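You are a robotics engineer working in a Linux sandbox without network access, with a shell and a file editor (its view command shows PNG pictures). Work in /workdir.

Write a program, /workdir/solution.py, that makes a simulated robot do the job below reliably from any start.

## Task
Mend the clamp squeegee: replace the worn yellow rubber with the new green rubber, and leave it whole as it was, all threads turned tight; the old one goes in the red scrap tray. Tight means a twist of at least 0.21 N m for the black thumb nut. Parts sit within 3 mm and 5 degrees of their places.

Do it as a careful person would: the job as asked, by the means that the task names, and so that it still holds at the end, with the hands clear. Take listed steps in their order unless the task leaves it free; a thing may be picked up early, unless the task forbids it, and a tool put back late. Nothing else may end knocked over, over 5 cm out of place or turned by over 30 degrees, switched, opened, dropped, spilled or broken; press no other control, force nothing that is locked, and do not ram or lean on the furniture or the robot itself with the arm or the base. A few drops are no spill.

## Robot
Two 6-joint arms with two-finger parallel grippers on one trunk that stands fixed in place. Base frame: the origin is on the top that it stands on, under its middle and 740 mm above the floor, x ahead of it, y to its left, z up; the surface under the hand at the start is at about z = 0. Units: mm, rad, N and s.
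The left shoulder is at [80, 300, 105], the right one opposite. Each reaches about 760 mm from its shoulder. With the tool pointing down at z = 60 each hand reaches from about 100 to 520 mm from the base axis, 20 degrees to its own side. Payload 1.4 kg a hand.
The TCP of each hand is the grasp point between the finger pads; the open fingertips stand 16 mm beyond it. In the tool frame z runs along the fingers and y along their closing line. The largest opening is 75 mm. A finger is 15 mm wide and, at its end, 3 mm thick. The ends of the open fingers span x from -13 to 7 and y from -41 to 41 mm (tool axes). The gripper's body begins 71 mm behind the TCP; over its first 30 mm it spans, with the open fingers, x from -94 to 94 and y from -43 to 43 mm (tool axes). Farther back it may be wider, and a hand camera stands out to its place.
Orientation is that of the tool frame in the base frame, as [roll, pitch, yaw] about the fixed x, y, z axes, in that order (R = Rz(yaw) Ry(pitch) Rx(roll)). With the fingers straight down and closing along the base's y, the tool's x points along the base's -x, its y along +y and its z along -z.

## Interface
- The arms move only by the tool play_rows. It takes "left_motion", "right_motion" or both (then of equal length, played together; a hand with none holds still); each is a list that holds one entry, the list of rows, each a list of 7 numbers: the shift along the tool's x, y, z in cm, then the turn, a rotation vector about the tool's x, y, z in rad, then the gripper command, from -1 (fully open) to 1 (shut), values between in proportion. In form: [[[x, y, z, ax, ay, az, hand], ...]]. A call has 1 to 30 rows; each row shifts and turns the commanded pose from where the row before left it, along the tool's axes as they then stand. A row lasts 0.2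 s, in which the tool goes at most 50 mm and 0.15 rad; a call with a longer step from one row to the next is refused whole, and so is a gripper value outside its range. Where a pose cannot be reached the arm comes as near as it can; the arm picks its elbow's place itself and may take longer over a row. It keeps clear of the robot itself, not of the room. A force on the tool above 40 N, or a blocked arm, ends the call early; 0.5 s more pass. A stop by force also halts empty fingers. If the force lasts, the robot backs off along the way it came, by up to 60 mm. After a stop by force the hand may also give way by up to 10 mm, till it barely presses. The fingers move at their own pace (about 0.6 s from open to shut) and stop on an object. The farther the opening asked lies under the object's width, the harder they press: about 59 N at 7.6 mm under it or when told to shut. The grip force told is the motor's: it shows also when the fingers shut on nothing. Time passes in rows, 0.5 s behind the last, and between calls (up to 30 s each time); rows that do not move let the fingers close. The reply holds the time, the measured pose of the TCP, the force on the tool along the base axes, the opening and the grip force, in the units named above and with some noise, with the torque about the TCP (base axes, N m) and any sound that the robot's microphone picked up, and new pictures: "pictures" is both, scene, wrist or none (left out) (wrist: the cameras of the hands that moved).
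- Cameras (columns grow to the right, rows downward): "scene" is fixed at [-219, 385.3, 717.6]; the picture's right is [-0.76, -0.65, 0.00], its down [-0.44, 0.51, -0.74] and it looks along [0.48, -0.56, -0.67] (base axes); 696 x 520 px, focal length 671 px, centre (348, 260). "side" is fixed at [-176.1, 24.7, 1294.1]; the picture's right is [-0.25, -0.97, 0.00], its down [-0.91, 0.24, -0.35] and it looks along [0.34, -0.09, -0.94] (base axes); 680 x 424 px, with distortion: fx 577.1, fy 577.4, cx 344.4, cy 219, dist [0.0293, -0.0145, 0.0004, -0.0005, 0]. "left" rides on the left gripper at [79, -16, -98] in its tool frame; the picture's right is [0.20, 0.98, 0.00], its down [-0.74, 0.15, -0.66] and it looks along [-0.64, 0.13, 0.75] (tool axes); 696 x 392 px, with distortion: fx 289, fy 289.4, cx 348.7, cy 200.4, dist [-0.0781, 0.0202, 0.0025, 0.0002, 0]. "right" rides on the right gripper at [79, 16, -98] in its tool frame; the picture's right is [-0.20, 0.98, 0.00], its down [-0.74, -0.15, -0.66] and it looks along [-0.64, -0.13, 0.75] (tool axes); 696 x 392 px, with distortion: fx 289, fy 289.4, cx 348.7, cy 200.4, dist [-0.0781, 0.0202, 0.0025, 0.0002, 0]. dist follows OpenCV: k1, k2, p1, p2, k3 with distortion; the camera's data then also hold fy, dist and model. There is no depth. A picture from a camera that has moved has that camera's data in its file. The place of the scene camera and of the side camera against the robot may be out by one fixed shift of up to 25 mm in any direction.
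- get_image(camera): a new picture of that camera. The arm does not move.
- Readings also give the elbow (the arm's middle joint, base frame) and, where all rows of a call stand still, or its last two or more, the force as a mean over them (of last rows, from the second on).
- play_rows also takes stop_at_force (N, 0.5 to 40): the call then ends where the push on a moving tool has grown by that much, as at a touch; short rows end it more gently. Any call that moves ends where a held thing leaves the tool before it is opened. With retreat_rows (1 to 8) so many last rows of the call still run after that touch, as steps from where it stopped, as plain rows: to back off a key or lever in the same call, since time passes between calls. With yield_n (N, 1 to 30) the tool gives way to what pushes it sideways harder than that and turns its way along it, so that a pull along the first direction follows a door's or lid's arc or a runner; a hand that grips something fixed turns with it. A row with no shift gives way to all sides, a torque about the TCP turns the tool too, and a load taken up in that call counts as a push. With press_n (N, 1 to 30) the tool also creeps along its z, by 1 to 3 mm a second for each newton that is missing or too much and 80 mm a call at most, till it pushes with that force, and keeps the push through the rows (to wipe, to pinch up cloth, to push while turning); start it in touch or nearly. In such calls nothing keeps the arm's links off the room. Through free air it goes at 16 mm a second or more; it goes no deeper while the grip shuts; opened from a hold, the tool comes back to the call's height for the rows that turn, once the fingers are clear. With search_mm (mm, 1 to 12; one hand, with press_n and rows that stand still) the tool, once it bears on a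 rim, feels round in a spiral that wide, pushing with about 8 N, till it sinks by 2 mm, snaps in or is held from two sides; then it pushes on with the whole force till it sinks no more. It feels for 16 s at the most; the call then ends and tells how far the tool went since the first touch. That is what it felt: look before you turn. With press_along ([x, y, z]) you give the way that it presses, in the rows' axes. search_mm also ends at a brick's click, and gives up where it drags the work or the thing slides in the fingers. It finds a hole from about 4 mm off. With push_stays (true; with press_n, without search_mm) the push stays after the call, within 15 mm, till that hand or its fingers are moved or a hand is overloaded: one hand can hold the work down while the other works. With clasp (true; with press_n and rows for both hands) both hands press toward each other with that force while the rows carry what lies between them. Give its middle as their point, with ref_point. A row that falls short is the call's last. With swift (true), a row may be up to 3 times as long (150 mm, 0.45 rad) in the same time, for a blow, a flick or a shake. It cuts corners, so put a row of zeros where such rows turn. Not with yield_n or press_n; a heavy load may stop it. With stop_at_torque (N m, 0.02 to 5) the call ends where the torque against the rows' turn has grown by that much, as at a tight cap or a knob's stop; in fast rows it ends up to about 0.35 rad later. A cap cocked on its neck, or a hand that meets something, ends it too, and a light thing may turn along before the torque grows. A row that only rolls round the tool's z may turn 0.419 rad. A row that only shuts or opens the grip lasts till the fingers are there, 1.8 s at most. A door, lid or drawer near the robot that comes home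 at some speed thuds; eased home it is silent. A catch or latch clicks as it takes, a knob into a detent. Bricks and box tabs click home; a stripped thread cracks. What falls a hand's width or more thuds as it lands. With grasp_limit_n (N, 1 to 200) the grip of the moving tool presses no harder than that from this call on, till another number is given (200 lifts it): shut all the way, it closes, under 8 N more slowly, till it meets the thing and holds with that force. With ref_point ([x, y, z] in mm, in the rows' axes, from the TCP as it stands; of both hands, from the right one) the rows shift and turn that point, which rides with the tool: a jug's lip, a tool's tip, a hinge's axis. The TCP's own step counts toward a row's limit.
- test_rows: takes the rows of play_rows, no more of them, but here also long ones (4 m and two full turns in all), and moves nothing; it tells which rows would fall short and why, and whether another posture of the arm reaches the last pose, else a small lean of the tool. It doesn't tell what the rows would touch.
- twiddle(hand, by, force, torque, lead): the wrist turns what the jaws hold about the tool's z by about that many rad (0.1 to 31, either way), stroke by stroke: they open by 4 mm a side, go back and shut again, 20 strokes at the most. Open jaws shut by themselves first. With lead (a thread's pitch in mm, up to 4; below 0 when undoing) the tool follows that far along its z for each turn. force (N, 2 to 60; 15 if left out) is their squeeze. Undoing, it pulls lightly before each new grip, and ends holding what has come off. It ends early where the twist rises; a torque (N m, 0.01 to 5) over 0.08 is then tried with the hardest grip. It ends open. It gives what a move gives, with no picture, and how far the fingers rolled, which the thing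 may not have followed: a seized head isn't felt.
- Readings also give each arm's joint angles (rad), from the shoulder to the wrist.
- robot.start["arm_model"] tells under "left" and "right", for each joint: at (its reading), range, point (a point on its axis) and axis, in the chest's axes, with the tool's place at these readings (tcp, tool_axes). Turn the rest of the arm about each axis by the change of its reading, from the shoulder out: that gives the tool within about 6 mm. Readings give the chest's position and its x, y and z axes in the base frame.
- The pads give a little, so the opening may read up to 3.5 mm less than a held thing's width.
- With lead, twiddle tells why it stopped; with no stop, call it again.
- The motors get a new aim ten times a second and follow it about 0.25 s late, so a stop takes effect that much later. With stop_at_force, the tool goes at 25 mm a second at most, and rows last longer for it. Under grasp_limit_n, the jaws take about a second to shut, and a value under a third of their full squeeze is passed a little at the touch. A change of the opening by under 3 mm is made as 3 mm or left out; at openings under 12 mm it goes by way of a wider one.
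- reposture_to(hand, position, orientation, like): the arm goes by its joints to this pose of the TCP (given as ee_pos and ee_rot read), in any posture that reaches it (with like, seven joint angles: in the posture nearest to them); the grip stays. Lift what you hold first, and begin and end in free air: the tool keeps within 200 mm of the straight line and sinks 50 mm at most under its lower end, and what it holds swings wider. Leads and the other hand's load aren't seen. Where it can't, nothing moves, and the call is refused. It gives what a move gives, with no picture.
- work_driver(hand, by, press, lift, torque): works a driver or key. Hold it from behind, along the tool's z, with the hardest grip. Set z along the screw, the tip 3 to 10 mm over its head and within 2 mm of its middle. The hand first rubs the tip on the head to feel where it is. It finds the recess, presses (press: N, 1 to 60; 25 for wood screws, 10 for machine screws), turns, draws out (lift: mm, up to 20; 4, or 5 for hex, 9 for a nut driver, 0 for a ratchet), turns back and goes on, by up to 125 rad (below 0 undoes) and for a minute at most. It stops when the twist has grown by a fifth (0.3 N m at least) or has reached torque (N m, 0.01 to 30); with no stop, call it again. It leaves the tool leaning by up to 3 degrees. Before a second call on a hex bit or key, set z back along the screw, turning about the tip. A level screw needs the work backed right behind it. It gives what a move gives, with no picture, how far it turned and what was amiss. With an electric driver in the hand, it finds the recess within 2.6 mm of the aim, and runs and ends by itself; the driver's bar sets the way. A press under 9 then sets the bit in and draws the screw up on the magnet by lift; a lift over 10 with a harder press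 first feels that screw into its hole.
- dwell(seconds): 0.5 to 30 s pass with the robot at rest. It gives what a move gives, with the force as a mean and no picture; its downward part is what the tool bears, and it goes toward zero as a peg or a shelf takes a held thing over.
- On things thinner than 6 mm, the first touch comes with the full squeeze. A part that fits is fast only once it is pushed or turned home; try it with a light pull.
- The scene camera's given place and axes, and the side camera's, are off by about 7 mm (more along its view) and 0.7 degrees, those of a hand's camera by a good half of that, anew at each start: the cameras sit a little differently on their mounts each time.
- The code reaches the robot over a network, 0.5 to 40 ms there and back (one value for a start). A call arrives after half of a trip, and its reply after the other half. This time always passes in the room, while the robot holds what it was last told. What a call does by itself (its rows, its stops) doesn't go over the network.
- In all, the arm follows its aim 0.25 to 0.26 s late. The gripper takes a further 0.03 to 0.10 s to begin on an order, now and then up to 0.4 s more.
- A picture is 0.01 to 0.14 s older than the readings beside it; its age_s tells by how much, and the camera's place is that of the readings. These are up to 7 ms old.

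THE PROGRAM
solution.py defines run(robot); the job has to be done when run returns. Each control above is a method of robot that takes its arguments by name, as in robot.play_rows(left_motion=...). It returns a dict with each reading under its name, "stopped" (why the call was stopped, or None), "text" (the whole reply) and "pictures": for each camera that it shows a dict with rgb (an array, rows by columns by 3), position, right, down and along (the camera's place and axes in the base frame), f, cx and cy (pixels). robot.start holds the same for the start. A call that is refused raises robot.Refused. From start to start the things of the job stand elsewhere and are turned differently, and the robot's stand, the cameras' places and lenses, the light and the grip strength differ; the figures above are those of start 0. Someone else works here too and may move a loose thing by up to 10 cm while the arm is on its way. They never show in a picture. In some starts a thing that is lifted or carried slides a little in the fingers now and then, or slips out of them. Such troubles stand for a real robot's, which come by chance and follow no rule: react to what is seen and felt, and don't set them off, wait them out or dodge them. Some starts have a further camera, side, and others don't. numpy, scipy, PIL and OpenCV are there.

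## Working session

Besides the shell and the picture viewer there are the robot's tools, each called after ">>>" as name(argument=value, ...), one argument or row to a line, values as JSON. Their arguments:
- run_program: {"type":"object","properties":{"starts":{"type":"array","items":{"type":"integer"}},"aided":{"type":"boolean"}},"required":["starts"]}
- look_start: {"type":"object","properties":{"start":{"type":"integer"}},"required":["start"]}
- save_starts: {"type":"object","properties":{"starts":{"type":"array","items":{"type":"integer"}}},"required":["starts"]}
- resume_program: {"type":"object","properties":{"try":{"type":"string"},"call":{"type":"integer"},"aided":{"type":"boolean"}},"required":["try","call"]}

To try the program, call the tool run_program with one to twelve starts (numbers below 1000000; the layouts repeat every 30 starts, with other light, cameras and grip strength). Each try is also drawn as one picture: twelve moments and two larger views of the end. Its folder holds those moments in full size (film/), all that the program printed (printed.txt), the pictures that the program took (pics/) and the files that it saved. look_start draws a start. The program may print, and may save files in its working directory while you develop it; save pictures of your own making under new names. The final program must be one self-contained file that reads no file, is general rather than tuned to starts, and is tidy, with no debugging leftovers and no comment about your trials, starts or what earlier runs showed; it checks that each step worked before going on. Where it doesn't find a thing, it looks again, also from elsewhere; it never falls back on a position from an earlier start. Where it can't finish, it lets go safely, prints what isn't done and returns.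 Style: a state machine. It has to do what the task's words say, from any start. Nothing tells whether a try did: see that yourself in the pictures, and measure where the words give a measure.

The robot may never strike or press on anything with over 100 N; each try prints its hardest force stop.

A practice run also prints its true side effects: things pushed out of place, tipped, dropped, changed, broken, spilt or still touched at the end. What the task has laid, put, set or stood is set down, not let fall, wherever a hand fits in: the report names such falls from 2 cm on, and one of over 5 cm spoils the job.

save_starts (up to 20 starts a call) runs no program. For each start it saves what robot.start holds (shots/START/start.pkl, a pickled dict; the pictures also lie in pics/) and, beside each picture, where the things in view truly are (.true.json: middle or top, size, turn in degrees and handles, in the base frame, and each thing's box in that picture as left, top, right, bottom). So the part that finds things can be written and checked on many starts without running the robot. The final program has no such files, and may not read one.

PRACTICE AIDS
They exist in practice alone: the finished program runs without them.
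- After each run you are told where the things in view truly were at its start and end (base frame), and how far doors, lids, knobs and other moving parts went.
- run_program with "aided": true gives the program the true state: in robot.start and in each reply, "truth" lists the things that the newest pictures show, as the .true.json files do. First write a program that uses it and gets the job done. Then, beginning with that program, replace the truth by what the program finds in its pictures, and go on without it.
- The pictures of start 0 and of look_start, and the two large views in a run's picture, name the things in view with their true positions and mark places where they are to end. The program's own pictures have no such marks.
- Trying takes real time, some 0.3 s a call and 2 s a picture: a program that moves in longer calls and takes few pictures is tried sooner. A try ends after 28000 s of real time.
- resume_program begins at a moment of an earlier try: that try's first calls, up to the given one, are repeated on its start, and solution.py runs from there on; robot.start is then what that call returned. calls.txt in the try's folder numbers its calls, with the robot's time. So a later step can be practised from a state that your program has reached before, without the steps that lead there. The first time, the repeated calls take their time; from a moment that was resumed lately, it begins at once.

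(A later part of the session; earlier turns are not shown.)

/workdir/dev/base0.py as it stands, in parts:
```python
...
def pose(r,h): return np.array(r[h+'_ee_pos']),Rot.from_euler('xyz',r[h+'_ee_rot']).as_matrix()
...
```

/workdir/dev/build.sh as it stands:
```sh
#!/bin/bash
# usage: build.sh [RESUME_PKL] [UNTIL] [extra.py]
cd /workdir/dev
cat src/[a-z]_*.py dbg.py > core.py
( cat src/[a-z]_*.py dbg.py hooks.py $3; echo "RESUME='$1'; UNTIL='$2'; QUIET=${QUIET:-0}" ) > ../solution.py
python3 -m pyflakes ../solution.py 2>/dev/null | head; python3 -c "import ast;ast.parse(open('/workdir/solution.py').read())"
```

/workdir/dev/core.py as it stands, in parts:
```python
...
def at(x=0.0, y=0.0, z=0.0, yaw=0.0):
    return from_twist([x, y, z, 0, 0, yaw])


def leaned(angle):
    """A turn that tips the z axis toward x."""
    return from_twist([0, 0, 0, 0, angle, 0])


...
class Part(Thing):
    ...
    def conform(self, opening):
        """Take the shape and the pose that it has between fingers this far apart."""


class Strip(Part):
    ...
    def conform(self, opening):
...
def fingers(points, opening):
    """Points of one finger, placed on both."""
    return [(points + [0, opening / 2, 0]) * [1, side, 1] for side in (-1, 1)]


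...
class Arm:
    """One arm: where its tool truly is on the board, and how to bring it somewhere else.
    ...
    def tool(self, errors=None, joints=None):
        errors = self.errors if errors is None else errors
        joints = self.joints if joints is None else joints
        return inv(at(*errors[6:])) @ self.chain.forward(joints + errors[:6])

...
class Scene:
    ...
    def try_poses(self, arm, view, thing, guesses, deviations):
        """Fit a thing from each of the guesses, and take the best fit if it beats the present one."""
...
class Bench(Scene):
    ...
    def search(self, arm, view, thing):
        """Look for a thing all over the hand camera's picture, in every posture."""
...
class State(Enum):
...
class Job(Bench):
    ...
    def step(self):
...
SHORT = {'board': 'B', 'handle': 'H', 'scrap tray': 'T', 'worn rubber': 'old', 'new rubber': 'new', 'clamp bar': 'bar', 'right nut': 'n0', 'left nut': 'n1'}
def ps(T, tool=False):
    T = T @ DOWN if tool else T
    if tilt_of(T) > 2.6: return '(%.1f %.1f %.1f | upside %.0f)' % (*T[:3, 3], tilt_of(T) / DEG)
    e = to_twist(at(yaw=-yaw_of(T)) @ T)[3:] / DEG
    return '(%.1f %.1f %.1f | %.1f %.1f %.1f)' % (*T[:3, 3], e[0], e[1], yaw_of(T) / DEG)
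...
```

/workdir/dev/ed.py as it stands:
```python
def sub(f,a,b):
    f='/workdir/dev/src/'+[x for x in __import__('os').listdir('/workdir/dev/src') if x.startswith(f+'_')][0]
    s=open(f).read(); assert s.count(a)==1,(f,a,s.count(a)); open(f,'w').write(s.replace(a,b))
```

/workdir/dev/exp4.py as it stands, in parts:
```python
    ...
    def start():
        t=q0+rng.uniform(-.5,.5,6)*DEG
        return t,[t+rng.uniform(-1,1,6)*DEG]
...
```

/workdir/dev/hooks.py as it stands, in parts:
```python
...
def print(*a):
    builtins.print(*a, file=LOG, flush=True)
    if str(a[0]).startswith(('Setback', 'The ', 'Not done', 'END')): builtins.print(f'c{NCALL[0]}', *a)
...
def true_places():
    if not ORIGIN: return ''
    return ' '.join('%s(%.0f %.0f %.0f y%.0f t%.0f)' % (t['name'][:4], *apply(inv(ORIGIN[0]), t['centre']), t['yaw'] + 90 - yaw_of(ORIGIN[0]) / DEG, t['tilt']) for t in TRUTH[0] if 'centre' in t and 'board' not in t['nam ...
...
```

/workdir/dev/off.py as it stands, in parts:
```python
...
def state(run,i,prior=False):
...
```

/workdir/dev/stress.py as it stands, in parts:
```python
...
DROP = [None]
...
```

```bash
cd /workdir/dev && cat src/g_job.py; cat hooks.py dbg.py stress.py x2.py
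```

```text
# ---------------------------------------------------------------- the job

LEAD = 1 / (2 * np.pi)   # how far the studs' thread moves a nut per radian
HALF_STROKE = 1.65       # the wrist turns a nut from this far on one side of its middle to the other
NUT_OPENING = 40.0
TWIST_WANTED, TWIST_ENOUGH = 0.35, 0.27   # N m; both leave a margin over the 0.21 asked for
FEELERS = [(0, 0), (0, -2), (0, 2), (1.7, -1), (-1.7, 1), (1.7, 1), (-1.7, -1), (0, -4), (0, 4)]   # round a stud
MOST_SETBACKS = 8        # in any one state


class State(Enum):
    SURVEY = 'find the squeegee'
    UNDO_RIGHT_NUT = 'take off the right nut'
    UNDO_LEFT_NUT = 'take off the left nut'
    REMOVE_BAR = 'lift off the clamp bar'
    SCRAP_OLD = 'lay the worn rubber in the scrap tray'
    FIT_NEW = 'put the new rubber on the studs'
    FIT_BAR = 'put the clamp bar back'
    START_RIGHT_NUT = 'start the right nut'
    START_LEFT_NUT = 'start the left nut'
    TIGHTEN_LEFT_NUT = 'tighten the left nut'
    TIGHTEN_RIGHT_NUT = 'tighten the right nut'
    INSPECT = 'check the mended squeegee'
    DONE = 'done'
    RECOVER = 'empty the hands'
    GIVE_UP = 'let go and report'
    FAILED = 'failed'


STEPS = list(State)[:list(State).index(State.DONE) + 1]


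class Job(Bench):
    """The state machine. Each step starts from where the things are, so it can be tried again."""

    def __init__(self, robot):
        super().__init__(robot)
        self.state = self.interrupted = State.SURVEY
        self.setbacks = dict.fromkeys(State, 0)

    def step(self):
        right_nut, left_nut = self.nuts
        action, *arguments = {
            State.SURVEY: (self.survey,),
            State.UNDO_RIGHT_NUT: (self.remove_nut, right_nut),
            State.UNDO_LEFT_NUT: (self.remove_nut, left_nut),
            State.REMOVE_BAR: (self.clear_away, self.bar),
            State.SCRAP_OLD: (self.scrap_old,),
            State.FIT_NEW: (self.fit_strip, self.new, PLATE_TOP),
            State.FIT_BAR: (self.fit_strip, self.bar, RUBBER_TOP),
            State.START_RIGHT_NUT: (self.start_nut, right_nut),
            State.START_LEFT_NUT: (self.start_nut, left_nut),
            State.TIGHTEN_LEFT_NUT: (self.tighten_nut, left_nut),
            State.TIGHTEN_RIGHT_NUT: (self.tighten_nut, right_nut),
            State.INSPECT: (self.inspect,),
            State.RECOVER: (self.recover,),
            State.GIVE_UP: (self.give_up,)}[self.state]
        try:
            if self.state in STEPS:
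                self.interrupted = self.state
                self.find_lost_things()
            self.state = action(*arguments) or STEPS[STEPS.index(self.state) + 1]
        except (Setback, self.robot.Refused) as setback:
            print(f'Setback ({self.state.value}): {setback}')
            if getattr(setback, 'thing', None):
                setback.thing.lost = True
            self.setbacks[self.interrupted] += 1
            self.state = State.RECOVER if self.setbacks[self.interrupted] <= MOST_SETBACKS else State.GIVE_UP

    # ------------------------------------------------------------ setbacks

    def find_lost_things(self):
        for thing in self.things:
            if thing.lost and thing is not self.board and self.state is not State.SURVEY:
                self.find(thing)

    def open_and_rise(self, arm):
        """Let go where the hand is, after lowering its load onto whatever lies beneath."""
        part = arm.load
        if part:
            gap = part.bottom() - self.floor(part, apply(part.place(), part.corners), 1)
            if arm.grips() and gap > 0:
                arm.move(at(z=-gap) @ arm.tool(), step=4, free=False)
            self.unload(arm)
        if arm.width < NUT_OPENING - 2 or arm.opening == 0:
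            arm.grip(max(NUT_OPENING, arm.width + GAPE))
        arm.unsure += 100
        arm.move(raised(arm.tool(), CLEAR_HEIGHT), step=8, settle=True)
        self.jostle()

    def empty_hand(self, arm):
        if arm.load and arm.grips() and not self.on_studs(arm.load):
            with suppress(Setback):
                return self.park(arm.load)
        if arm.is_out():
            self.open_and_rise(arm)

    def recover(self):
        for arm in self.arms:
            self.empty_hand(arm)
        return self.interrupted

    def give_up(self):
        for arm, action in product(self.arms, (self.empty_hand, self.open_and_rise, self.withdraw)):
            try:
                action(arm)
            except (Setback, self.robot.Refused) as setback:
                print(f'Setback ({self.state.value}): {setback}')
        print('Not done: ' + '; '.join(state.value for state in STEPS[STEPS.index(self.interrupted):-1]))
        return State.FAILED

    # ------------------------------------------------------------ turning nuts

    def over_nut(self, nut, turn):
        return at(*nut.pose[:3, 3], self.right.bearing(nut.pose) + turn) @ nut.grasp

    def reach_nut(self, nut):
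        """Bring the open fingers round a nut on its stud."""
        arm = self.right
        self.use(arm)
        self.travel(arm, self.over_nut(nut, 0), opening=NUT_OPENING + 4, look=True)
        nut.unsettle(0.3, 1, 0, 0)
        self.watch(arm, nut)
        self.align(arm, nut, lambda: self.over_nut(nut, 0), 1.1)

    def grip_nut(self, nut, turn, look):
        """Open, wind the wrist back to that turn and grip the nut anew."""
        arm = self.right
        arm.grip(NUT_OPENING)
        arm.move(*[self.over_nut(nut, share * turn) for share in (0, 0.5, 1)], turn=0.36, swift=True, free=False, look=look)
        if look:
            self.jostle()
            nut.unsettle(0, 0.5, 0, 0)
            self.watch(arm, nut)
            if norm((self.over_nut(nut, turn) - arm.tool())[:3, 3]) > 2.2:
                self.align(arm, nut, lambda: self.over_nut(nut, turn), 1.1)
        arm.grip(0, grasp_limit_n=nut.squeeze)
        if abs(arm.width - nut.span(nut.grasp)) > 3:
            raise Setback('is not in the fingers', nut)

    def turn_nut(self, nut, angle, rate, **options):
        """Turn the gripped nut about its axis, following the thread; tells why it stopped early, if so."""
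        arm = self.right
        grasp = inv(nut.pose) if nut.holder else nut.grasp
        arc = [arm.aim() @ inv(grasp) @ at(z=LEAD * turn, yaw=turn) @ grasp
               for turn in np.linspace(0, angle, 2 + int(abs(angle) / rate))[1:]]
        return arm.move(*arc, turn=0.4, swift=True, free=False, rest=2, **options)

    def comes_off(self):
        """Pull at the gripped nut, too lightly to lift the squeegee; tells whether it followed alone."""
        arm = self.right
        height = arm.tool()[2, 3]
        start = at(z=height - arm.aim()[2, 3]) @ arm.aim()
        arm.move(at(z=8) @ start, free=False, rest=2)
        if arm.tool()[2, 3] > height + 4.2:
            arm.move(at(z=12) @ start, free=False, look=True)
            if not self.squeegee_rises(arm):
                return True
        arm.move(start, step=5, free=False)
        return False

    def unscrew(self, nut):
        arm = self.right
        self.reach_nut(nut)
        for stroke in range(20):
            self.grip_nut(nut, -HALF_STROKE, look=stroke % 3 == 2)
            self.turn_nut(nut, 2 * HALF_STROKE, 0.3)
            nut.pose[2, 3] = min(nut.pose[2, 3] + LEAD * 2 * HALF_STROKE, STUD_TOP - 2)
            if nut.pose[2, 3] > BAR_TOP + 4:
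                on_stud = nut.pose
                nut.pose = at(*(arm.tool() @ inv(nut.grasp))[:2, 3], on_stud[2, 3])
                self.take(arm, nut)
                if self.comes_off():
                    return
                self.unload(arm)
                nut.pose, nut.doubt = on_stud, nut.spread(0.3, 0.5, 0, 0)
        raise Setback('does not come off', nut)

    def wrench(self, nut, idle):
        """Tighten in small steps until the twist suffices or the fingers slip; returns the most felt."""
        arm, felt, most = self.right, [0.0, 0.0], 0.0
        self.grip_nut(nut, 0.7, look=False)
        for _ in range(24):
            self.turn_nut(nut, -0.06, 0.1)
            felt.append(arm.twist - idle)
            most = max(most, np.median(felt[-3:]))
            if most >= TWIST_WANTED or norm((arm.aim() - arm.tool())[:2, 3]) > 4:
                break
        return most

    # ------------------------------------------------------------ taking apart

    def survey(self):
        for arm in (self.left, self.right):
            self.use(arm)
            self.find_board(arm)

    def clear_away(self, part):
        """Lay a part aside unless it is out of the way of the work on the handle already."""
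        work = footprint(apply(self.handle.pose, rectangle(-45, 100, -110, 110, 0)), 1)
        if part.holder or cv2.intersectConvexConvex(work, footprint(apply(part.pose, part.corners), 1))[0] > 0:
            self.park(part)

    def remove_nut(self, nut):
        if self.on_studs(nut):
            self.unscrew(nut)
        self.clear_away(nut)

    def in_tray(self, part):
        corners = apply(inv(self.tray.pose) @ part.pose, part.corners)
        return not part.lost and bool((abs(corners) < [53, 123, 20]).all())

    def scrap_old(self):
        arm, old, tray = self.right, self.old, self.tray
        self.make_sure_of(tray)
        if self.in_tray(old):
            return
        places = [old.resting(tray.pose @ at(yaw=yaw), *apply(tray.pose, (0, 0, TRAY_FLOOR))) for yaw in (0, np.pi)]
        self.pick_to_fit(old, places[0])
        goal = max((goal for place in places for goal in old.set_on(place)), key=arm.reaches_with_load)
        self.carry(arm, goal)
        if tray.lost or not arm.reaches_with_load(goal):
            raise Setback('is not under the hand', tray)
        self.set_down(arm, goal)
        if not self.in_tray(old):
            raise Setback('does not lie in the tray', old)

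    # ------------------------------------------------------------ putting together

    def seated(self, part, height):
        return not part.lost and self.on_studs(part) and apply(part.place(), part.holes)[:, 2].max() < height + 2.5

    def pick_to_fit(self, part, goal):
        """Take a part in the right hand as its goal needs it, after laying it down anew as often as needed."""
        arm = self.right
        for _ in range(5):
            if part is self.bar and np.cos(yaw_of(part.pose @ part.grasp @ DOWN) - arm.bearing(part.pose)) < -0.3:
                part.pose = part.pose @ at(yaw=np.pi)   # its ends are alike
            grasp = self.grasp_for(arm, part, goal) if arm.is_handy(part.pose) else None
            if grasp is not None and (part is self.old or part.can_be_fitted_with(grasp)):
                return self.pick(arm, part, grasp)
            self.park(part)
        raise Setback('cannot be gripped for fitting', part)

    def thread_strip(self, part):
        """Bring the held rubber or bar onto both studs, feeling round for them where it misses."""
        arm = self.right
        self.carry(arm, self.handle.pose @ at(-45, -35))   # from here the plate's corner shows
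        self.watch(arm, self.handle)
        self.carry(arm, self.handle.pose)
        for x, y in FEELERS:
            self.align(arm, part, lambda: self.handle.pose @ at(x, y, STUD_TOP + 5) @ inv(part.pose), 0.7)
            arm.move(self.handle.pose @ at(x, y, STUD_TOP - 7) @ inv(part.pose), step=1.5, free=False, look=True)
            self.watch(arm, part)
            if self.seated(part, STUD_TOP - 5):
                return
            self.lift(arm, STUD_TOP + 1)
        raise Setback('does not go on the studs', part)

    def fit_strip(self, part, height):
        """Thread the rubber or the bar onto the studs and lower it to its seat."""
        arm = self.right
        if self.seated(part, height):
            return
        for other in (*self.nuts, self.bar):
            if other is not part:
                self.clear_away(other)
        self.pick_to_fit(part, self.handle.pose @ at(z=height))
        if not self.on_studs(part):
            self.thread_strip(part)
        for shake in (False, True):
            arm.move(self.handle.pose @ at(z=height - 4) @ inv(part.pose), step=2, settle=shake, free=False, look=True)
            self.jostle()
            self.watch(arm, part)
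            if self.seated(part, height + 2):
                self.release(arm, height)
                break
        else:
            self.lift(arm, STUD_TOP + 2)
        if part.holder or not self.seated(part, height):
            raise Setback('does not reach its seat', part)

    def start_nut(self, nut):
        """Set a nut on its stud and turn it until the thread holds it."""
        arm = self.right

        def over(x, y, z, turn=HALF_STROKE):
            place = self.handle.pose @ at(x, nut.stud + y, z)
            return at(*place[:3, 3], arm.bearing(place) + turn + yaw_of(DOWN @ nut.pose)) @ inv(nut.pose)

        if self.on_studs(nut):
            return
        self.pick_to_fit(nut, self.handle.pose)
        self.carry(arm, over(0, 0, STUD_TOP, 0) @ nut.pose)
        for x, y in FEELERS[:7]:
            if tilt_of(DOWN @ nut.pose) > 12 * DEG:
                raise Setback('is askew in the fingers', nut)
            arm.move(over(x, y, STUD_TOP + 6))
            self.align(arm, nut, lambda: over(x, y, STUD_TOP + 4), 0.8)
            arm.move(over(x, y, STUD_TOP - 6), step=1.5, free=False)
            self.turn_nut(nut, -2 * HALF_STROKE, 0.2, look=True)
            self.jostle()
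            self.watch(arm, nut)
            if not self.comes_off():
                return self.release(arm, min(nut.bottom(), STUD_TOP - 2))
        raise Setback('does not take the thread', nut)

    def tighten_nut(self, nut):
        """Run a nut down in long strokes until it bears, then turn it on slowly by the twist felt."""
        arm, idle = self.right, [0.0]
        self.start_nut(nut)
        self.reach_nut(nut)
        for stroke in range(22):
            self.grip_nut(nut, HALF_STROKE, look=stroke % 3 == 2)
            rate = 0.3 if nut.pose[2, 3] > BAR_TOP + 1.8 else 0.15
            stopped = self.turn_nut(nut, -2 * HALF_STROKE, rate, stop_at_torque=0.2)
            nut.pose = raised(at(z=-LEAD * 2 * HALF_STROKE) @ nut.pose, BAR_TOP)
            if not stopped:
                idle.append(arm.twist)
                continue
            self.open_and_rise(arm)
            self.reach_nut(nut)
            twist = self.wrench(nut, np.median(idle)) if self.seated(nut, BAR_TOP) else 0
            if twist >= TWIST_ENOUGH:
                print(f'The {nut.name} is tight at {twist:.2f} N m.')
                return self.open_and_rise(arm)
        raise Setback('does not get tight', nut)

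    def inspect(self):
        for part, height in ((self.new, PLATE_TOP), (self.bar, RUBBER_TOP), *[(nut, BAR_TOP) for nut in self.nuts]):
            self.make_sure_of(part)
            if not self.seated(part, height):
                raise Setback('is not in its place', part)
        self.make_sure_of(self.old)
        self.scrap_old()
        for arm in self.arms:
            self.withdraw(arm)
        print('The squeegee is mended.')


def run(robot):
    job = Job(robot)
    while job.state not in (State.DONE, State.FAILED):
        job.step()
import sys, types, traceback, builtins
LOG = open('log.txt', 'w')
def print(*a):
    builtins.print(*a, file=LOG, flush=True)
    if str(a[0]).startswith(('Setback', 'The ', 'Not done', 'END')): builtins.print(f'c{NCALL[0]}', *a)
_accept, _play, _rises = Fit.accept, Arm.play, Bench.squeegee_rises
def callers(skip=('fit', 'look', 'watch', 'move', 'play', 'grip', 'step', 'run', 'main', '<lambda>', 'callers', 'work')):
    return '/'.join([f.name for f in traceback.extract_stack() if f.filename.endswith('solution.py') and f.name not in skip][-2:])
def accept(self):
    arm = self.arm
    prior = dict(errors=arm.errors, doubt=arm.doubt, sighted_at=arm.sighted_at, things={t.name: (t.pose, t.doubt) for t in self.scene.things})
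    _accept(self); n = snap(self, prior)
    if self.trial: print(f'  #{n} try', ms(self), ps(self.trial[0].place())); return
    print(f'  #{n}', ps(arm.tool(), 1), ms(self), 's%.0f' % self.strain,
          ('load' + ps(arm.load.place()) + ' in' + ps(arm.load.grasp @ arm.load.pose) + ' H' + ps(self.scene.handle.pose)) if arm.load else '')
    if ORIGIN: print('     T', true_places())
def rises(self, arm):
    doubt = self.handle.doubt; self.handle.unsettle(0, 3, 2.5, 0)
    fit = max((Fit(self, arm, arm.view(), windows) for windows in (NARROW, WIDE)), key=Fit.merit); self.handle.doubt = doubt
    z = apply(fit.poses(fit.change)[self.handle], Strip.holes)[:, 2]
    print(f'  #{snap(fit, None)} RISES', z, ms(fit)); return _rises(self, arm)
def play(self, commands, *a, **k):
    out = _play(self, commands, *a, **k); r = self.reply; s = self.side
    print(f"{r['time_s']:.0f} c{NCALL[0]} {s[0]} {callers()}", ps(self.tool(), 1), 'd', ps(inv(self.aim() @ DOWN) @ self.tool(), 1), 'F', np.round(r.get(s + '_mean force', self.force), 1), 'Mz', r[s + '_moment'][2], 'w', self.width, r[s + '_grasp_force'],
          'STOP ' + str(out) if out else '', ' '.join(f'{k}={v}' for k, v in r.items() if 'sound' in k or 'heard' in k))
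    return out
Fit.accept, Arm.play, Bench.squeegee_rises = accept, play, rises
NCALL, TRUTH, ORIGIN = [0], [[]], []
def true_places():
    if not ORIGIN: return ''
    return ' '.join('%s(%.0f %.0f %.0f y%.0f t%.0f)' % (t['name'][:4], *apply(inv(ORIGIN[0]), t['centre']), t['yaw'] + 90 - yaw_of(ORIGIN[0]) / DEG, t['tilt']) for t in TRUTH[0] if 'centre' in t and 'board' not in t['name'] and 'leaf' not in t['name'])
class Counting:
    def __init__(s, robot): s.r = robot; s.start = robot.start; s.Refused = robot.Refused
    def __getattr__(s, name):
        f = getattr(s.r, name)
        def g(**k):
            NCALL[0] += 1; r = f(**k)
            if r.get('truth'): TRUTH[0] = r['truth']
            odd = [l for l in r['text'].split('\n') if ('sound' in l or 'heard' in l or 'short' in l) and 'truth' not in l]
            if odd: print('   TEXT', odd)
            return r
        return g
def attach(job, robot): job.robot = job.left.robot = job.right.robot = robot
_step = Job.step
def step(self):
    robot = self.robot; attach(self, None); pickle.dump((self, NCALL[0], robot.start), open(f'cp_{NCALL[0]:03d}_{self.state.name}.pkl', 'wb')); attach(self, robot)
    print('=====', self.state.name, 'call', NCALL[0])
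    if self.state.name == UNTIL: raise SystemExit
    return _step(self)
Job.step = step
def upgrade(job, robot):
    fresh = Job(robot)
    for a, b in [(job, fresh), *zip(job.arms, fresh.arms)]:
        for k, v in b.__dict__.items(): a.__dict__.setdefault(k, v)
    for a, b in zip(job.things, fresh.things):
        a.__dict__ = {**b.__dict__, **{k: a.__dict__[k] for k in ('pose', 'holder', 'match', 'lost', 'doubt')}}
    job.setbacks = dict.fromkeys(State, 0)
def run(robot):
    m = types.ModuleType(__name__); m.__dict__.update(globals()); sys.modules[__name__] = m
    robot = Counting(robot)
    if RESUME:
        job, NCALL[0], robot.start = pickle.load(open(RESUME, 'rb')); attach(job, robot); upgrade(job, robot)
    else: job = Job(robot)
    ORIGIN.extend(at(*t['centre'][:2], 0, (t['yaw'] + 90) * DEG) for t in robot.start.get('truth', []) if t['name'] == 'clamp bar')
    try: main(job)
    except SystemExit: pass
    finally: LOG.flush()
def main(job):
    while job.state not in (State.DONE, State.FAILED): job.step()
    print('END', job.state.name, {k.name: v for k, v in job.setbacks.items() if v})

# ---- development hooks
import pickle, os, time, copy
np.set_printoptions(precision=2, suppress=True, linewidth=220)
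U6 = np.array([1, 1, 1, 1 / DEG, 1 / DEG, 1 / DEG])
FITS = []
SHORT = {'board': 'B', 'handle': 'H', 'scrap tray': 'T', 'worn rubber': 'old', 'new rubber': 'new', 'clamp bar': 'bar', 'right nut': 'n0', 'left nut': 'n1'}
def ps(T, tool=False):
    T = T @ DOWN if tool else T
    if tilt_of(T) > 2.6: return '(%.1f %.1f %.1f | upside %.0f)' % (*T[:3, 3], tilt_of(T) / DEG)
    e = to_twist(at(yaw=-yaw_of(T)) @ T)[3:] / DEG
    return '(%.1f %.1f %.1f | %.1f %.1f %.1f)' % (*T[:3, 3], e[0], e[1], yaw_of(T) / DEG)
def ms(fit): return ' '.join(f"{SHORT[t.name]}:{m:.2f}{'!' if t in fit.missed() else ''}" for t, m in fit.matches.items() if len(fit.fitting[t]) >= 24)
def overlay(fit, s=1.25):
    im = cv2.resize(np.clip(fit.view.rgb, 0, 255).astype(np.uint8), None, fx=s, fy=s, interpolation=cv2.INTER_CUBIC)
    for th, f in fit.edges.items():
        for u, n, w, e, ok in zip(f[1], f[2], f[3], fit.misses[th], fit.fitting[th]):
            p = u + n * e
            cv2.circle(im, tuple(np.int32((p + .5) * s)), 0 if w == 0 else 1, (0, 255, 255) if w == 0 else (0, 0, 255) if ok else (255, 0, 255), -1)
    return im
def snap(fit, prior):
    n = len(FITS); arm = fit.arm; FITS.append(None)
    os.makedirs('fit', exist_ok=True)
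    pickle.dump(dict(side=arm.side, pic=arm.reply['pictures'][arm.side], tool=arm.tool(), mount=arm.mount, width=arm.width, prior=prior,
                     joints=arm.joints, errors=arm.errors, things={t.name: (t.place(), bool(t.holder), t.match) for t in fit.scene.things}), open(f'fit/{n:03d}.pkl', 'wb'))
    cv2.imwrite(f'fit/{n:03d}.jpg', overlay(fit)[..., ::-1], [1, 92])
    return n
# deliberate drops: DROP[0] = (part name, number of the carry, share of the way)
DROP = [None]
_play2 = Arm.play
def play2(self, commands, *a, **k):
    stack = [f.name for f in traceback.extract_stack()]
    if DROP[0] and self.load and SHORT[self.load.name] == DROP[0][0] and stack[-3] == 'carry':
        name, n, share = DROP[0]
        if n > 0: DROP[0] = (name, n - 1, share)
        else:
            DROP[0] = None; m = max(1, int(share * len(commands)))
            _play2(self, commands[:m], rest=0); _play2(self, commands[m:m + 1], opening=self.width + 14, rest=2); _play2(self, [], opening=3, look=True)
            print('The DROP', name, share, ps(self.tool(), 1), [x for x in true_places().replace(') ', ')|').split('|') if x[:3] == {'old': 'wor', 'new': 'new', 'bar': 'cla'}.get(name, 'bla')])
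            return 'the held thing left the tool'
    return _play2(self, commands, *a, **k)
Arm.play = play2
def do(job, state, drop=None):
    DROP[0] = drop; job.state = State[state]; job.setbacks = dict.fromkeys(State, 4); after = STEPS[STEPS.index(job.state) + 1]
    while job.state not in (after, State.GIVE_UP): job.step()
    if job.state is State.GIVE_UP: print('END gave up'); raise SystemExit
    print('The step is done:', state)
# deliberate drops: DROP[0] = (part name, number of the carry, share of the way)
DROP = [None]
_play2 = Arm.play
def play2(self, commands, *a, **k):
    stack = [f.name for f in traceback.extract_stack()]
    if DROP[0] and self.load and SHORT[self.load.name] == DROP[0][0] and stack[-3] == 'carry':
        name, n, share = DROP[0]
        if n > 0: DROP[0] = (name, n - 1, share)
        else:
            DROP[0] = None; m = max(1, int(share * len(commands)))
            _play2(self, commands[:m], rest=0); _play2(self, commands[m:m + 1], opening=self.width + 14, rest=2); _play2(self, [], opening=3, look=True)
            print('The DROP', name, share, ps(self.tool(), 1), [x for x in true_places().replace(') ', ')|').split('|') if x[:3] == {'old': 'wor', 'new': 'new', 'bar': 'cla'}.get(name, 'bla')])
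            return 'the held thing left the tool'
    return _play2(self, commands, *a, **k)
Arm.play = play2
def do(job, state, drop=None):
    DROP[0] = drop; job.state = State[state]; job.setbacks = dict.fromkeys(State, 4); after = STEPS[STEPS.index(job.state) + 1]
    while job.state not in (after, State.GIVE_UP): job.step()
    if job.state is State.GIVE_UP: print('END gave up'); raise SystemExit
    print('The step is done:', state)
def main(job):
    do(job, 'SCRAP_OLD')
    for share in (0.35, 0.55, 0.75):
        job.fit_strip(job.old, PLATE_TOP)
        do(job, 'SCRAP_OLD', ('old', 0, share))
    do(job, 'FIT_NEW', ('new', 2, 0.75))
```

```bash
cd /workdir && ls runs | tail -30; cat dev/brief.sh dev/seg.sh; sed -n 1,60p runs/022_start17/log.txt | grep -v '^     T' | cut -c1-260
```

```text
013_start7
014_start2
014_start4
015_start2
015_start4
016_start4
017_start4
018_start10
018_start12
018_start13
018_start5
018_start6
018_start7
018_start8
018_start9
019_start8
020_start14
020_start15
020_start16
020_start17
020_start18
020_start30
020_start31
020_start33
020_start39
020_start40
020_start41
020_start42
021_start17
022_start17
#!/bin/bash
# brief.sh RUN FROM TO THING : compact log
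awk -v a=" c$2 " -v b=" c$3 " 'index($0,a){p=1} p{print} index($0,b){exit}' /workdir/runs/$1/log.txt | python3 -c "
import sys,re
last=''; o=''
for l in sys.stdin:
    l=l.rstrip()
    if l.startswith('     T'):
        t=' '.join(re.findall(r'(?:$4)[^(]*(\([^)]*\))',l))
        if t!=last: o+=' T'+t
        last=t
    elif re.match(r'\d+ c',l):
        m=re.match(r'\d+ (c\d+ . \S+ \([^)]*\)) d \(([^|]*)\|.*F (\[.*\]) Mz \S+ w (\S+) \S+(.*)',l); o+='\n'+re.sub(r'\.\d','',m[1])+' w'+m[4]+m[5][:40]
    elif ' try ' in l: o+=' |'+l
    elif 'RISES' in l: o+=' R'+re.search(r'\[.*\]',l)[0]
    elif l.startswith('  #'): o+=' '+l.split()[0]+' '+' '.join(re.findall(r'(?:$5):\S+|\S+!',l))+''.join(re.sub(r'\.\d','',x) for x in re.findall(r' load\([^)]*\)',l))
    else: o+='\n'+l[:150]
print(o)"
#!/bin/bash
# seg.sh RUN FROM TO THING
awk -v a=" c$2 " -v b=" c$3 " 'index($0,a){p=1} p{print} index($0,b){exit}' /workdir/runs/$1/log.txt | python3 -c "
import sys,re
for l in sys.stdin:
    if l.startswith('     T'): print('     T',*re.findall(r'(?:$4)[^(]*\([^)]*\)',l))
    else: print(l.rstrip()[:${W:-200}])"
===== SCRAP_OLD call 160
352 c161 r travel/play2 (-19.2 -37.3 124.1 | -0.3 0.4 31.6) d (0.5 -0.8 -0.9 | -0.3 0.4 -0.7) F [-1.   0.2 -0.6] Mz 0.0 w 74.6 0.1  
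  #0 (-20.2 -35.6 124.6 | -0.3 0.3 31.9) B:0.99 H:0.60 T:1.00 old:0.07! new:0.98 bar:0.97 n0:0.78 n1:1.00 s13 
  #1 try old:0.93 (-6.6 -13.0 41.3 | 2.6 -56.2 -3.5)
359 c162 r travel/play2 (-20.3 -12.6 124.9 | 0.2 0.3 77.2) d (0.3 0.4 -0.1 | 0.2 0.3 -0.1) F [-2.1 -1.4 -0.5] Mz 0.02 w 74.6 0.0  
  #2 (-19.8 -14.3 125.0 | 0.4 0.5 76.9) B:0.98 H:0.93 old:0.97 n0:1.00 n1:1.00 s7 
363 c163 r travel/play2 (-17.6 -273.9 124.4 | 0.1 -0.0 -24.0) d (3.0 -0.7 -0.6 | 0.1 -0.0 -0.1) F [-0.7 -0.2 -0.6] Mz 0.02 w 74.6 0.0  
  #3 (-15.6 -271.8 124.0 | 0.6 -0.2 -23.6) B:0.98 H:0.53 T:0.94 bar:1.00 s5 
367 c164 r travel/play2 (6.4 -19.0 80.9 | -28.1 4.9 -92.8) d (-0.6 -3.2 -0.0 | 0.0 0.1 -0.0) F [-1.2  0.1 -0.3] Mz 0.02 w 24.5 0.1  
  #4 (8.5 -21.3 80.5 | -28.0 4.2 -92.8) B:1.00 H:0.78 old:0.98 bar:0.73 n0:1.00 n1:1.00 s17 
370 c165 r align/play2 (7.5 -18.4 72.8 | -29.7 4.2 -92.6) d (-0.9 -0.7 -1.8 | -0.2 -0.1 -0.0) F [-1.1  0.9  0.8] Mz 0.02 w 24.5 0.0  
  #5 (7.7 -17.5 72.0 | -29.6 4.3 -92.6) B:0.99 H:0.74 old:0.68 bar:0.70 n0:0.86 n1:1.00 s13 
374 c166 r align/play2 (10.2 -18.7 74.6 | -29.2 4.6 -92.7) d (-0.9 0.2 0.8 | 0.2 0.1 0.1) F [ 0.4  0.  -0.2] Mz -0.01 w 24.5 0.0  
  #6 (9.9 -18.5 74.7 | -29.2 4.6 -92.7) B:0.99 H:0.71 old:0.78 bar:0.70 n0:1.00 n1:1.00 s1 
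378 c167 r align/play2 (-0.6 -18.8 56.4 | -33.3 2.3 -92.2) d (0.4 1.3 1.3 | 0.3 -0.0 -0.0) F [-0.1 -0.7 -0.2] Mz 0.0 w 24.5 0.0  
  #7 (-0.2 -19.0 56.5 | -33.3 2.3 -92.3) B:0.98 H:0.76 old:0.55 bar:0.73 n0:0.89 n1:1.00 s1 
382 c168 r align/play2 (-2.1 -18.1 56.2 | -33.6 2.6 -91.9) d (-0.2 0.4 0.4 | 0.0 0.1 0.2) F [-0.2  0.  -0.9] Mz -0.01 w 24.5 0.0  
  #8 (-2.6 -17.5 56.2 | -33.6 2.6 -91.8) B:0.99 H:0.77 old:0.61 bar:0.83 n0:0.20! n1:1.00 s1 
384 c169 r pick/play2 (-2.6 -17.5 56.3 | -33.6 2.6 -91.8) d (-0.2 0.2 0.3 | 0.0 0.1 0.1) F [ 0.1  0.  -0.2] Mz 0.05 w 8.5 19.2  
  #9 (-2.6 -17.5 56.3 | -33.6 2.6 -91.8) B:1.00 H:0.75 old:0.51 n0:0.09! n1:1.00 s0 load(-6.4 -12.6 41.2 | 2.4 -56.2 -3.6) in(-15.0 -9.1 1.6 | -0.6 -89.8 -179.9) H(-0.4 -0.3 0.0 | 0.0 -0.0 0.0)
  #10 try old:0.66 (-8.6 -25.4 41.4 | -15.4 -47.0 20.0)
392 c170 r lift/play2 (-2.1 -19.6 111.6 | -22.9 7.6 -94.5) d (2.8 3.0 -3.5 | -0.2 -0.7 -0.9) F [ 0.6 -0.1 -1.7] Mz 0.01 w 8.5 19.5  
  #11 (-2.6 -19.6 111.9 | -22.8 7.6 -94.4) B:1.00 H:0.90 old:0.60 bar:0.84 n0:0.00 n1:1.00 s3 load(-5.9 -26.0 95.5 | -13.6 -59.9 13.2) in(-13.6 3.8 1.3 | -31.5 -77.7 -155.9) H(-0.3 -0.6 0.0 | 0.0 -0.0 0.1)
  #12 RISES [-0.37 -0.5 ] B:1.00 H:0.90 old:0.59 bar:0.85 n0:0.00 n1:1.00
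396 c171 r lift/play2 (-3.3 -19.4 121.0 | -21.1 8.6 -94.3) d (2.5 1.8 -2.6 | 0.0 -0.7 -0.6) F [ 0.8  0.9 -0.9] Mz -0.03 w 8.5 19.5  
  #13 (-3.2 -19.5 120.9 | -21.1 8.6 -94.4) B:0.99 H:0.91 old:0.60 bar:0.88 n1:0.91 s1 load(-6.0 -25.7 104.3 | -12.3 -62.2 11.7) in(-13.6 3.8 1.3 | -30.7 -78.2 -156.6) H(-0.3 -0.7 0.0 | 0.0 -0.0 0.1)
  #14 RISES [-0.45 -0.58] B:0.99 H:0.91 old:0.61 bar:0.88 n1:0.91
406 c172 r carry/play2 (-20.6 -274.3 101.2 | -20.8 18.9 -7.9) d (1.8 4.8 -0.3 | 0.9 -0.0 0.2) F [ 1.  -0.5 -1.7] Mz 0.0 w 8.5 19.6  
  #15 (-20.0 -272.6 99.9 | -20.2 18.6 -8.1) B:0.93 T:0.87 old:0.65 bar:1.00 s13 load(-17.0 -275.9 82.5 | 0.1 -64.4 89.6) in(-13.1 3.9 1.2 | -29.6 -77.8 -157.4) H(-0.3 -0.7 0.0 | 0.0 -0.0 0.1)
410 c173 r set_down/play2 (-28.7 -279.2 77.7 | -21.4 19.5 -7.4) d (-8.3 -4.6 5.4 | -0.7 1.0 0.4) F [-1.5  0.8  4.2] Mz -0.01 w 8.5 20.3  
412 c174 r set_down/play2 (-32.3 -281.1 71.7 | -21.9 20.9 -7.2) d (-12.5 -8.1 7.1 | -1.3 2.3 0.8) F [-2.3  0.8  4. ] Mz -0.01 w 8.5 19.6  
  #16 (-33.5 -281.6 72.9 | -21.9 21.0 -7.1) B:0.98 T:0.70 old:0.70 bar:0.94 s25 load(-31.3 -285.2 55.4 | 2.7 -62.2 85.8) in(-13.2 3.8 1.2 | -28.8 -78.6 -161.2) H(-0.3 -0.7 0.0 | 0.0 -0.0 0.1)
414 c175 r set_down/play2 (-33.5 -280.5 70.8 | -22.3 21.1 -7.0) d (-14.6 -8.7 9.6 | -1.7 2.4 0.9) F [0.5 0.4 7.7] Mz -0.07 w 8.5 19.8  
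  #17 (-34.4 -281.7 71.4 | -22.2 21.1 -7.2) B:0.98 T:0.70 old:0.70 bar:0.94 s8 load(-32.3 -286.0 53.2 | 2.3 -62.0 85.6) in(-12.8 4.2 0.3 | -29.3 -78.7 -161.5) H(-0.3 -0.7 0.0 | 0.0 -0.0 0.1)
Setback (lay the worn rubber in the scrap tray): the worn rubber does not come to rest
===== RECOVER call 175
417 c176 r lift/play2 (-22.2 -280.8 90.7 | -21.2 18.0 -7.9) d (1.6 -1.3 -0.1 | -0.4 -0.5 -0.1) F [ 0.5 -0.4 -1.4] Mz -0.02 w 8.5 19.2  
  #18 (-21.4 -280.4 89.3 | -21.0 17.8 -8.0) B:0.96 T:0.70 old:0.70 bar:1.00 s16 load(-18.1 -284.7 70.8 | -1.3 -63.0 86.9) in(-12.7 4.3 -0.1 | -28.8 -78.9 -161.7) H(-0.3 -0.7 0.0 | 0.0 -0.0 0.1)
428 c178 r carry/play2 (-41.4 156.9 102.7 | -19.0 17.8 175.9) d (4.5 4.3 0.8 | 1.3 -1.1 -0.0) F [ 0.  -0.4 -1.9] Mz -0.01 w 8.5 19.9  
  #19 (-43.8 155.1 99.7 | -17.9 17.9 176.4) B:0.99 H:1.00 old:0.70 new:1.00 n1:1.00 s20 load(-47.4 155.9 80.7 | -1.3 -71.6 -89.7) in(-15.0 4.2 0.2 | -30.0 -84.1 -160.6) H(-0.4 -0.7 0.0 | 0.0 -0.0 0.1)
441 c179 r set_down/play2 (-37.0 160.1 66.1 | -26.1 18.2 175.7) d (0.2 0.9 0.4 | -0.2 -0.1 0.2) F [-1.2 -0.5 -0.8] Mz 0.0 w 8.5 19.3  
443 c180 r set_down/play2 (-36.0 161.6 61.5 | -26.4 18.3 175.5) d (-2.2 -2.8 4.0 | -0.4 0.0 0.0) F [-1.2 -1.9  3.5] Mz 0.06 w 8.5 19.6  
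  #20 (-35.3 161.8 61.7 | -26.4 18.4 175.6) H:1.00 old:0.58 new:1.00 s5 load(-38.5 165.7 42.9 | 0.0 -61.7 -89.9) in(-14.6 4.3 0.0 | -29.6 -82.6 -161.1) H(-0.5 -0.8 0.0 | 0.0 -0.0 0.1)
```

```bash
cd /workdir && for r in runs/018_* runs/020_*; do grep -v '^     T' $r/log.txt | grep -B1 ' try ' | grep -A1 'load(' | sed "s#^#${r:5} #" | sed -E 's/\(.* \| [^)]*\) (B:|H:|T:)/ \1/' | cut -c1-200; done | head -60
```

```text
018_start6   #44  B:0.99 H:0.73 T:0.69 old:0.90 bar:0.99 s0 load(-17.0 -277.9 29.4 | 0.6 1.3 -89.9) in(-0.1 -0.5 -0.1 | -0.2 0.1 0.1) H(-0.1 -0.4 -0.0 | 0.0 -0.0 -0.1)
018_start6   #45 try T:0.81 (-19.3 -271.3 9.1 | 0.0 -0.0 -89.7)
020_start14   #39  B:1.00 H:0.90 old:0.41 n0:0.98 n1:1.00 s10 load(-2.4 -1.8 52.6 | -0.6 0.9 -0.2) in(-1.5 -0.5 -1.0 | -0.5 0.8 -0.5) H(-0.4 -0.9 0.0 | -0.0 0.0 0.1)
020_start14   #40 try old:0.73 (-0.9 -0.4 47.6 | -0.2 -0.1 0.2)
020_start16   #63  B:1.00 H:0.64 new:0.95 n0:0.00! n1:0.00! s9 load(-95.9 147.3 29.2 | 0.5 0.5 0.4) in(-20.0 -10.4 -0.2 | 0.4 -0.6 -179.8) H(0.6 -1.8 -0.0 | -0.0 -0.0 -0.0)
020_start16   #64 try n1:0.98 (-68.3 9.7 10.0 | -0.0 0.0 -91.9)
```

View /workdir/runs/022_start17/fit/009.jpg

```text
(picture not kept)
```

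```bash
cd /workdir/dev && cat ed.py && cat > /tmp/e1.py <<'EOF'
from ed import sub
sub('c', '''    def conform(self, opening):
        """Take the shape and the pose that it has between fingers this far apart."""
''', '''    def conform(self, opening):
        """Take the shape and the pose that it has between fingers this far apart."""

    def slides(self):
        """The poses to which it may have slid between the fingers."""
        shifts = [at(x) for x in (0, -7, 7, -16, 16, -26, 26)] + [leaned(turn) for turn in (-0.2, 0.2, -0.45, 0.45)]
        return [shift @ self.pose for shift in shifts]
''')
sub('c', '''    def set_on(self, place):
        """Held by its faces, it is stood on its lower edge, leaning so that it falls flat."""
        if abs(self.pose[1, 2]) < 0.7:
            return [place]
''', '''    def is_held_by_faces(self):
        return abs(self.pose[1, 2]) > 0.7

    def slides(self):
        """Held by its faces, it is seen too nearly edge-on to tell a slide."""
        return [self.pose] if self.is_held_by_faces() else super().slides()

    def set_on(self, place):
        """Held by its faces, it is stood on its lower edge, leaning so that it falls flat."""
        if not self.is_held_by_faces():
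            return [place]
''')
sub('f', '''            slides = [at(x) for x in (0, -7, 7, -16, 16, -26, 26)] + [leaned(turn) for turn in (-0.2, 0.2, -0.45, 0.45)]
            self.try_poses(arm, view, thing, [slide @ thing.pose for slide in slides], (3, 3, 5, 2))
''', '''            self.try_poses(arm, view, thing, thing.slides(), (3, 3, 5, 2))
''')
EOF
PYTHONPATH=. python3 /tmp/e1.py
cd /workdir; python3 - <<'EOF'
import re,glob,numpy as np
for r in sorted(glob.glob('runs/018_*')+glob.glob('runs/020_*')):
    last=None
    for l in open(r+'/log.txt'):
        if l.startswith('  #') and ' try ' not in l and 'RISES' not in l:
            m=re.search(r' in\(([^|]*)\| ([-\d. ]*)\)',l)
            if not m: last=None; continue
            v=np.array([float(x) for x in (m[1]+m[2]).split()])
            if last is not None and len(v)==6:
                d=v-last; d[5]=(d[5]+180)%360-180
                if abs(d[:3]).max()>2 or abs(d[3:5]).max()>3: print(r,l.split()[0],np.round(d,1))
            last=v
EOF
grep -h -B3 'held thing' runs/020_*/log.txt | grep -E '^[0-9]+ c' | cut -c1-150
```

```text
def sub(f,a,b):
    f='/workdir/dev/src/'+[x for x in __import__('os').listdir('/workdir/dev/src') if x.startswith(f+'_')][0]
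    s=open(f).read(); assert s.count(a)==1,(f,a,s.count(a)); open(f,'w').write(s.replace(a,b))
runs/020_start14 #42 [ 1.6  1.5 -5.3  0.5 -1.   0.5]
runs/020_start16 #54 [-0.3 -1.  -5.9 -1.1  0.6 -0.1]
runs/020_start17 #34 [-0.4 -0.5 -2.6 -0.6  0.9 -0.1]
400 c175 r carry/lift (-110.2 141.7 31.3 | 0.1 -0.1 90.0) d (0.9 0.3 -2.5 | 0.1 -0.1 -0.0) F [ 0.   0.2 -1.3] Mz 0.03 w 48.5 15.5  
404 c176 r thread_strip/carry (-69.0 4.8 51.1 | -0.3 -0.2 90.3) d (45.5 13.2 0.6 | -0.3 -0.1 0.1) F [ 1.1  0.9 -0.8] Mz -0.03 w 33.5 0.1 STOP stopped 
338 c156 r fetch/pick (-9.7 -6.0 34.1 | -0.1 -0.1 90.0) d (-0.2 -0.4 0.6 | -0.2 -0.1 -0.1) F [-0.4 -0.3 -0.2] Mz 0.02 w 48.4 16.6  
344 c157 r carry/lift (-10.3 -5.0 56.7 | 0.1 0.0 90.2) d (0.9 -0.3 -14.8 | -0.0 -0.0 0.1) F [ 0.5  0.1 -0.3] Mz 0.01 w 39.7 0.0 STOP stopped in row 9 
345 c158 r scrap_old/carry (-10.7 -39.6 73.8 | -0.0 -0.5 77.8) d (13.2 232.4 25.2 | -0.0 -0.3 77.9) F [-0.6  0.5  0.1] Mz 0.01 w 32.6 0.0 STOP stopped
499 c209 r carry/lift (-23.6 -164.1 31.4 | -0.0 0.0 -0.2) d (0.7 -0.1 -2.7 | -0.0 0.0 -0.0) F [-0.1  0.1 -1.6] Mz -0.02 w 27.4 58.3  
501 c210 r thread_strip/carry (-26.9 -140.7 66.9 | -0.0 -0.4 17.0) d (-99.3 -18.3 15.3 | -0.1 -0.1 -73.0) F [ 0.8 -0.9 -0.8] Mz -0.03 w 0.0 39.1 STOP 
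```

```bash
cd /workdir/dev && cat > x3.py <<'EOF'
# random deliberate drops
SEED, CHANCE = 1, {'bar': 0.9, 'new': 0.8, 'old': 0.5, 'n0': 0.4, 'n1': 0.4}
RNG, JOB, DONE = [None], [None], set()
_play2 = Arm.play
def play2(self, commands, *a, **k):
    stack = [f.name for f in traceback.extract_stack()]
    if self.load and stack[-3] == 'carry':
        name = SHORT[self.load.name]; key = (JOB[0].interrupted, self.side, name)
        chance = CHANCE[name] * (0.55 if 'thread_strip' in stack else 1)
        if key not in DONE and RNG[0].random() < chance:
            DONE.add(key); m = int(RNG[0].integers(1, max(2, min(len(commands) - 1, 22))))
            _play2(self, commands[:m], rest=0); _play2(self, commands[m:m + 1], opening=self.width + 14, rest=2); _play2(self, [], opening=3, look=True)
            print('The DROP', name, m, len(commands), ps(self.tool(), 1), [x for x in true_places().replace(') ', ')|').split('|') if x[:3] == {'old': 'wor', 'new': 'new', 'bar': 'cla'}.get(name, 'bla')])
            return 'the held thing left the tool'
    return _play2(self, commands, *a, **k)
Arm.play = play2
def main(job):
    JOB[0] = job; RNG[0] = np.random.default_rng([SEED, int(job.robot.start['pictures']['left']['rgb'].sum())])
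    while job.state not in (State.DONE, State.FAILED): job.step()
    print('END', job.state.name, {k.name: v for k, v in job.setbacks.items() if v})
EOF
./build.sh "" "" x3.py
```

```text
(no output)
```

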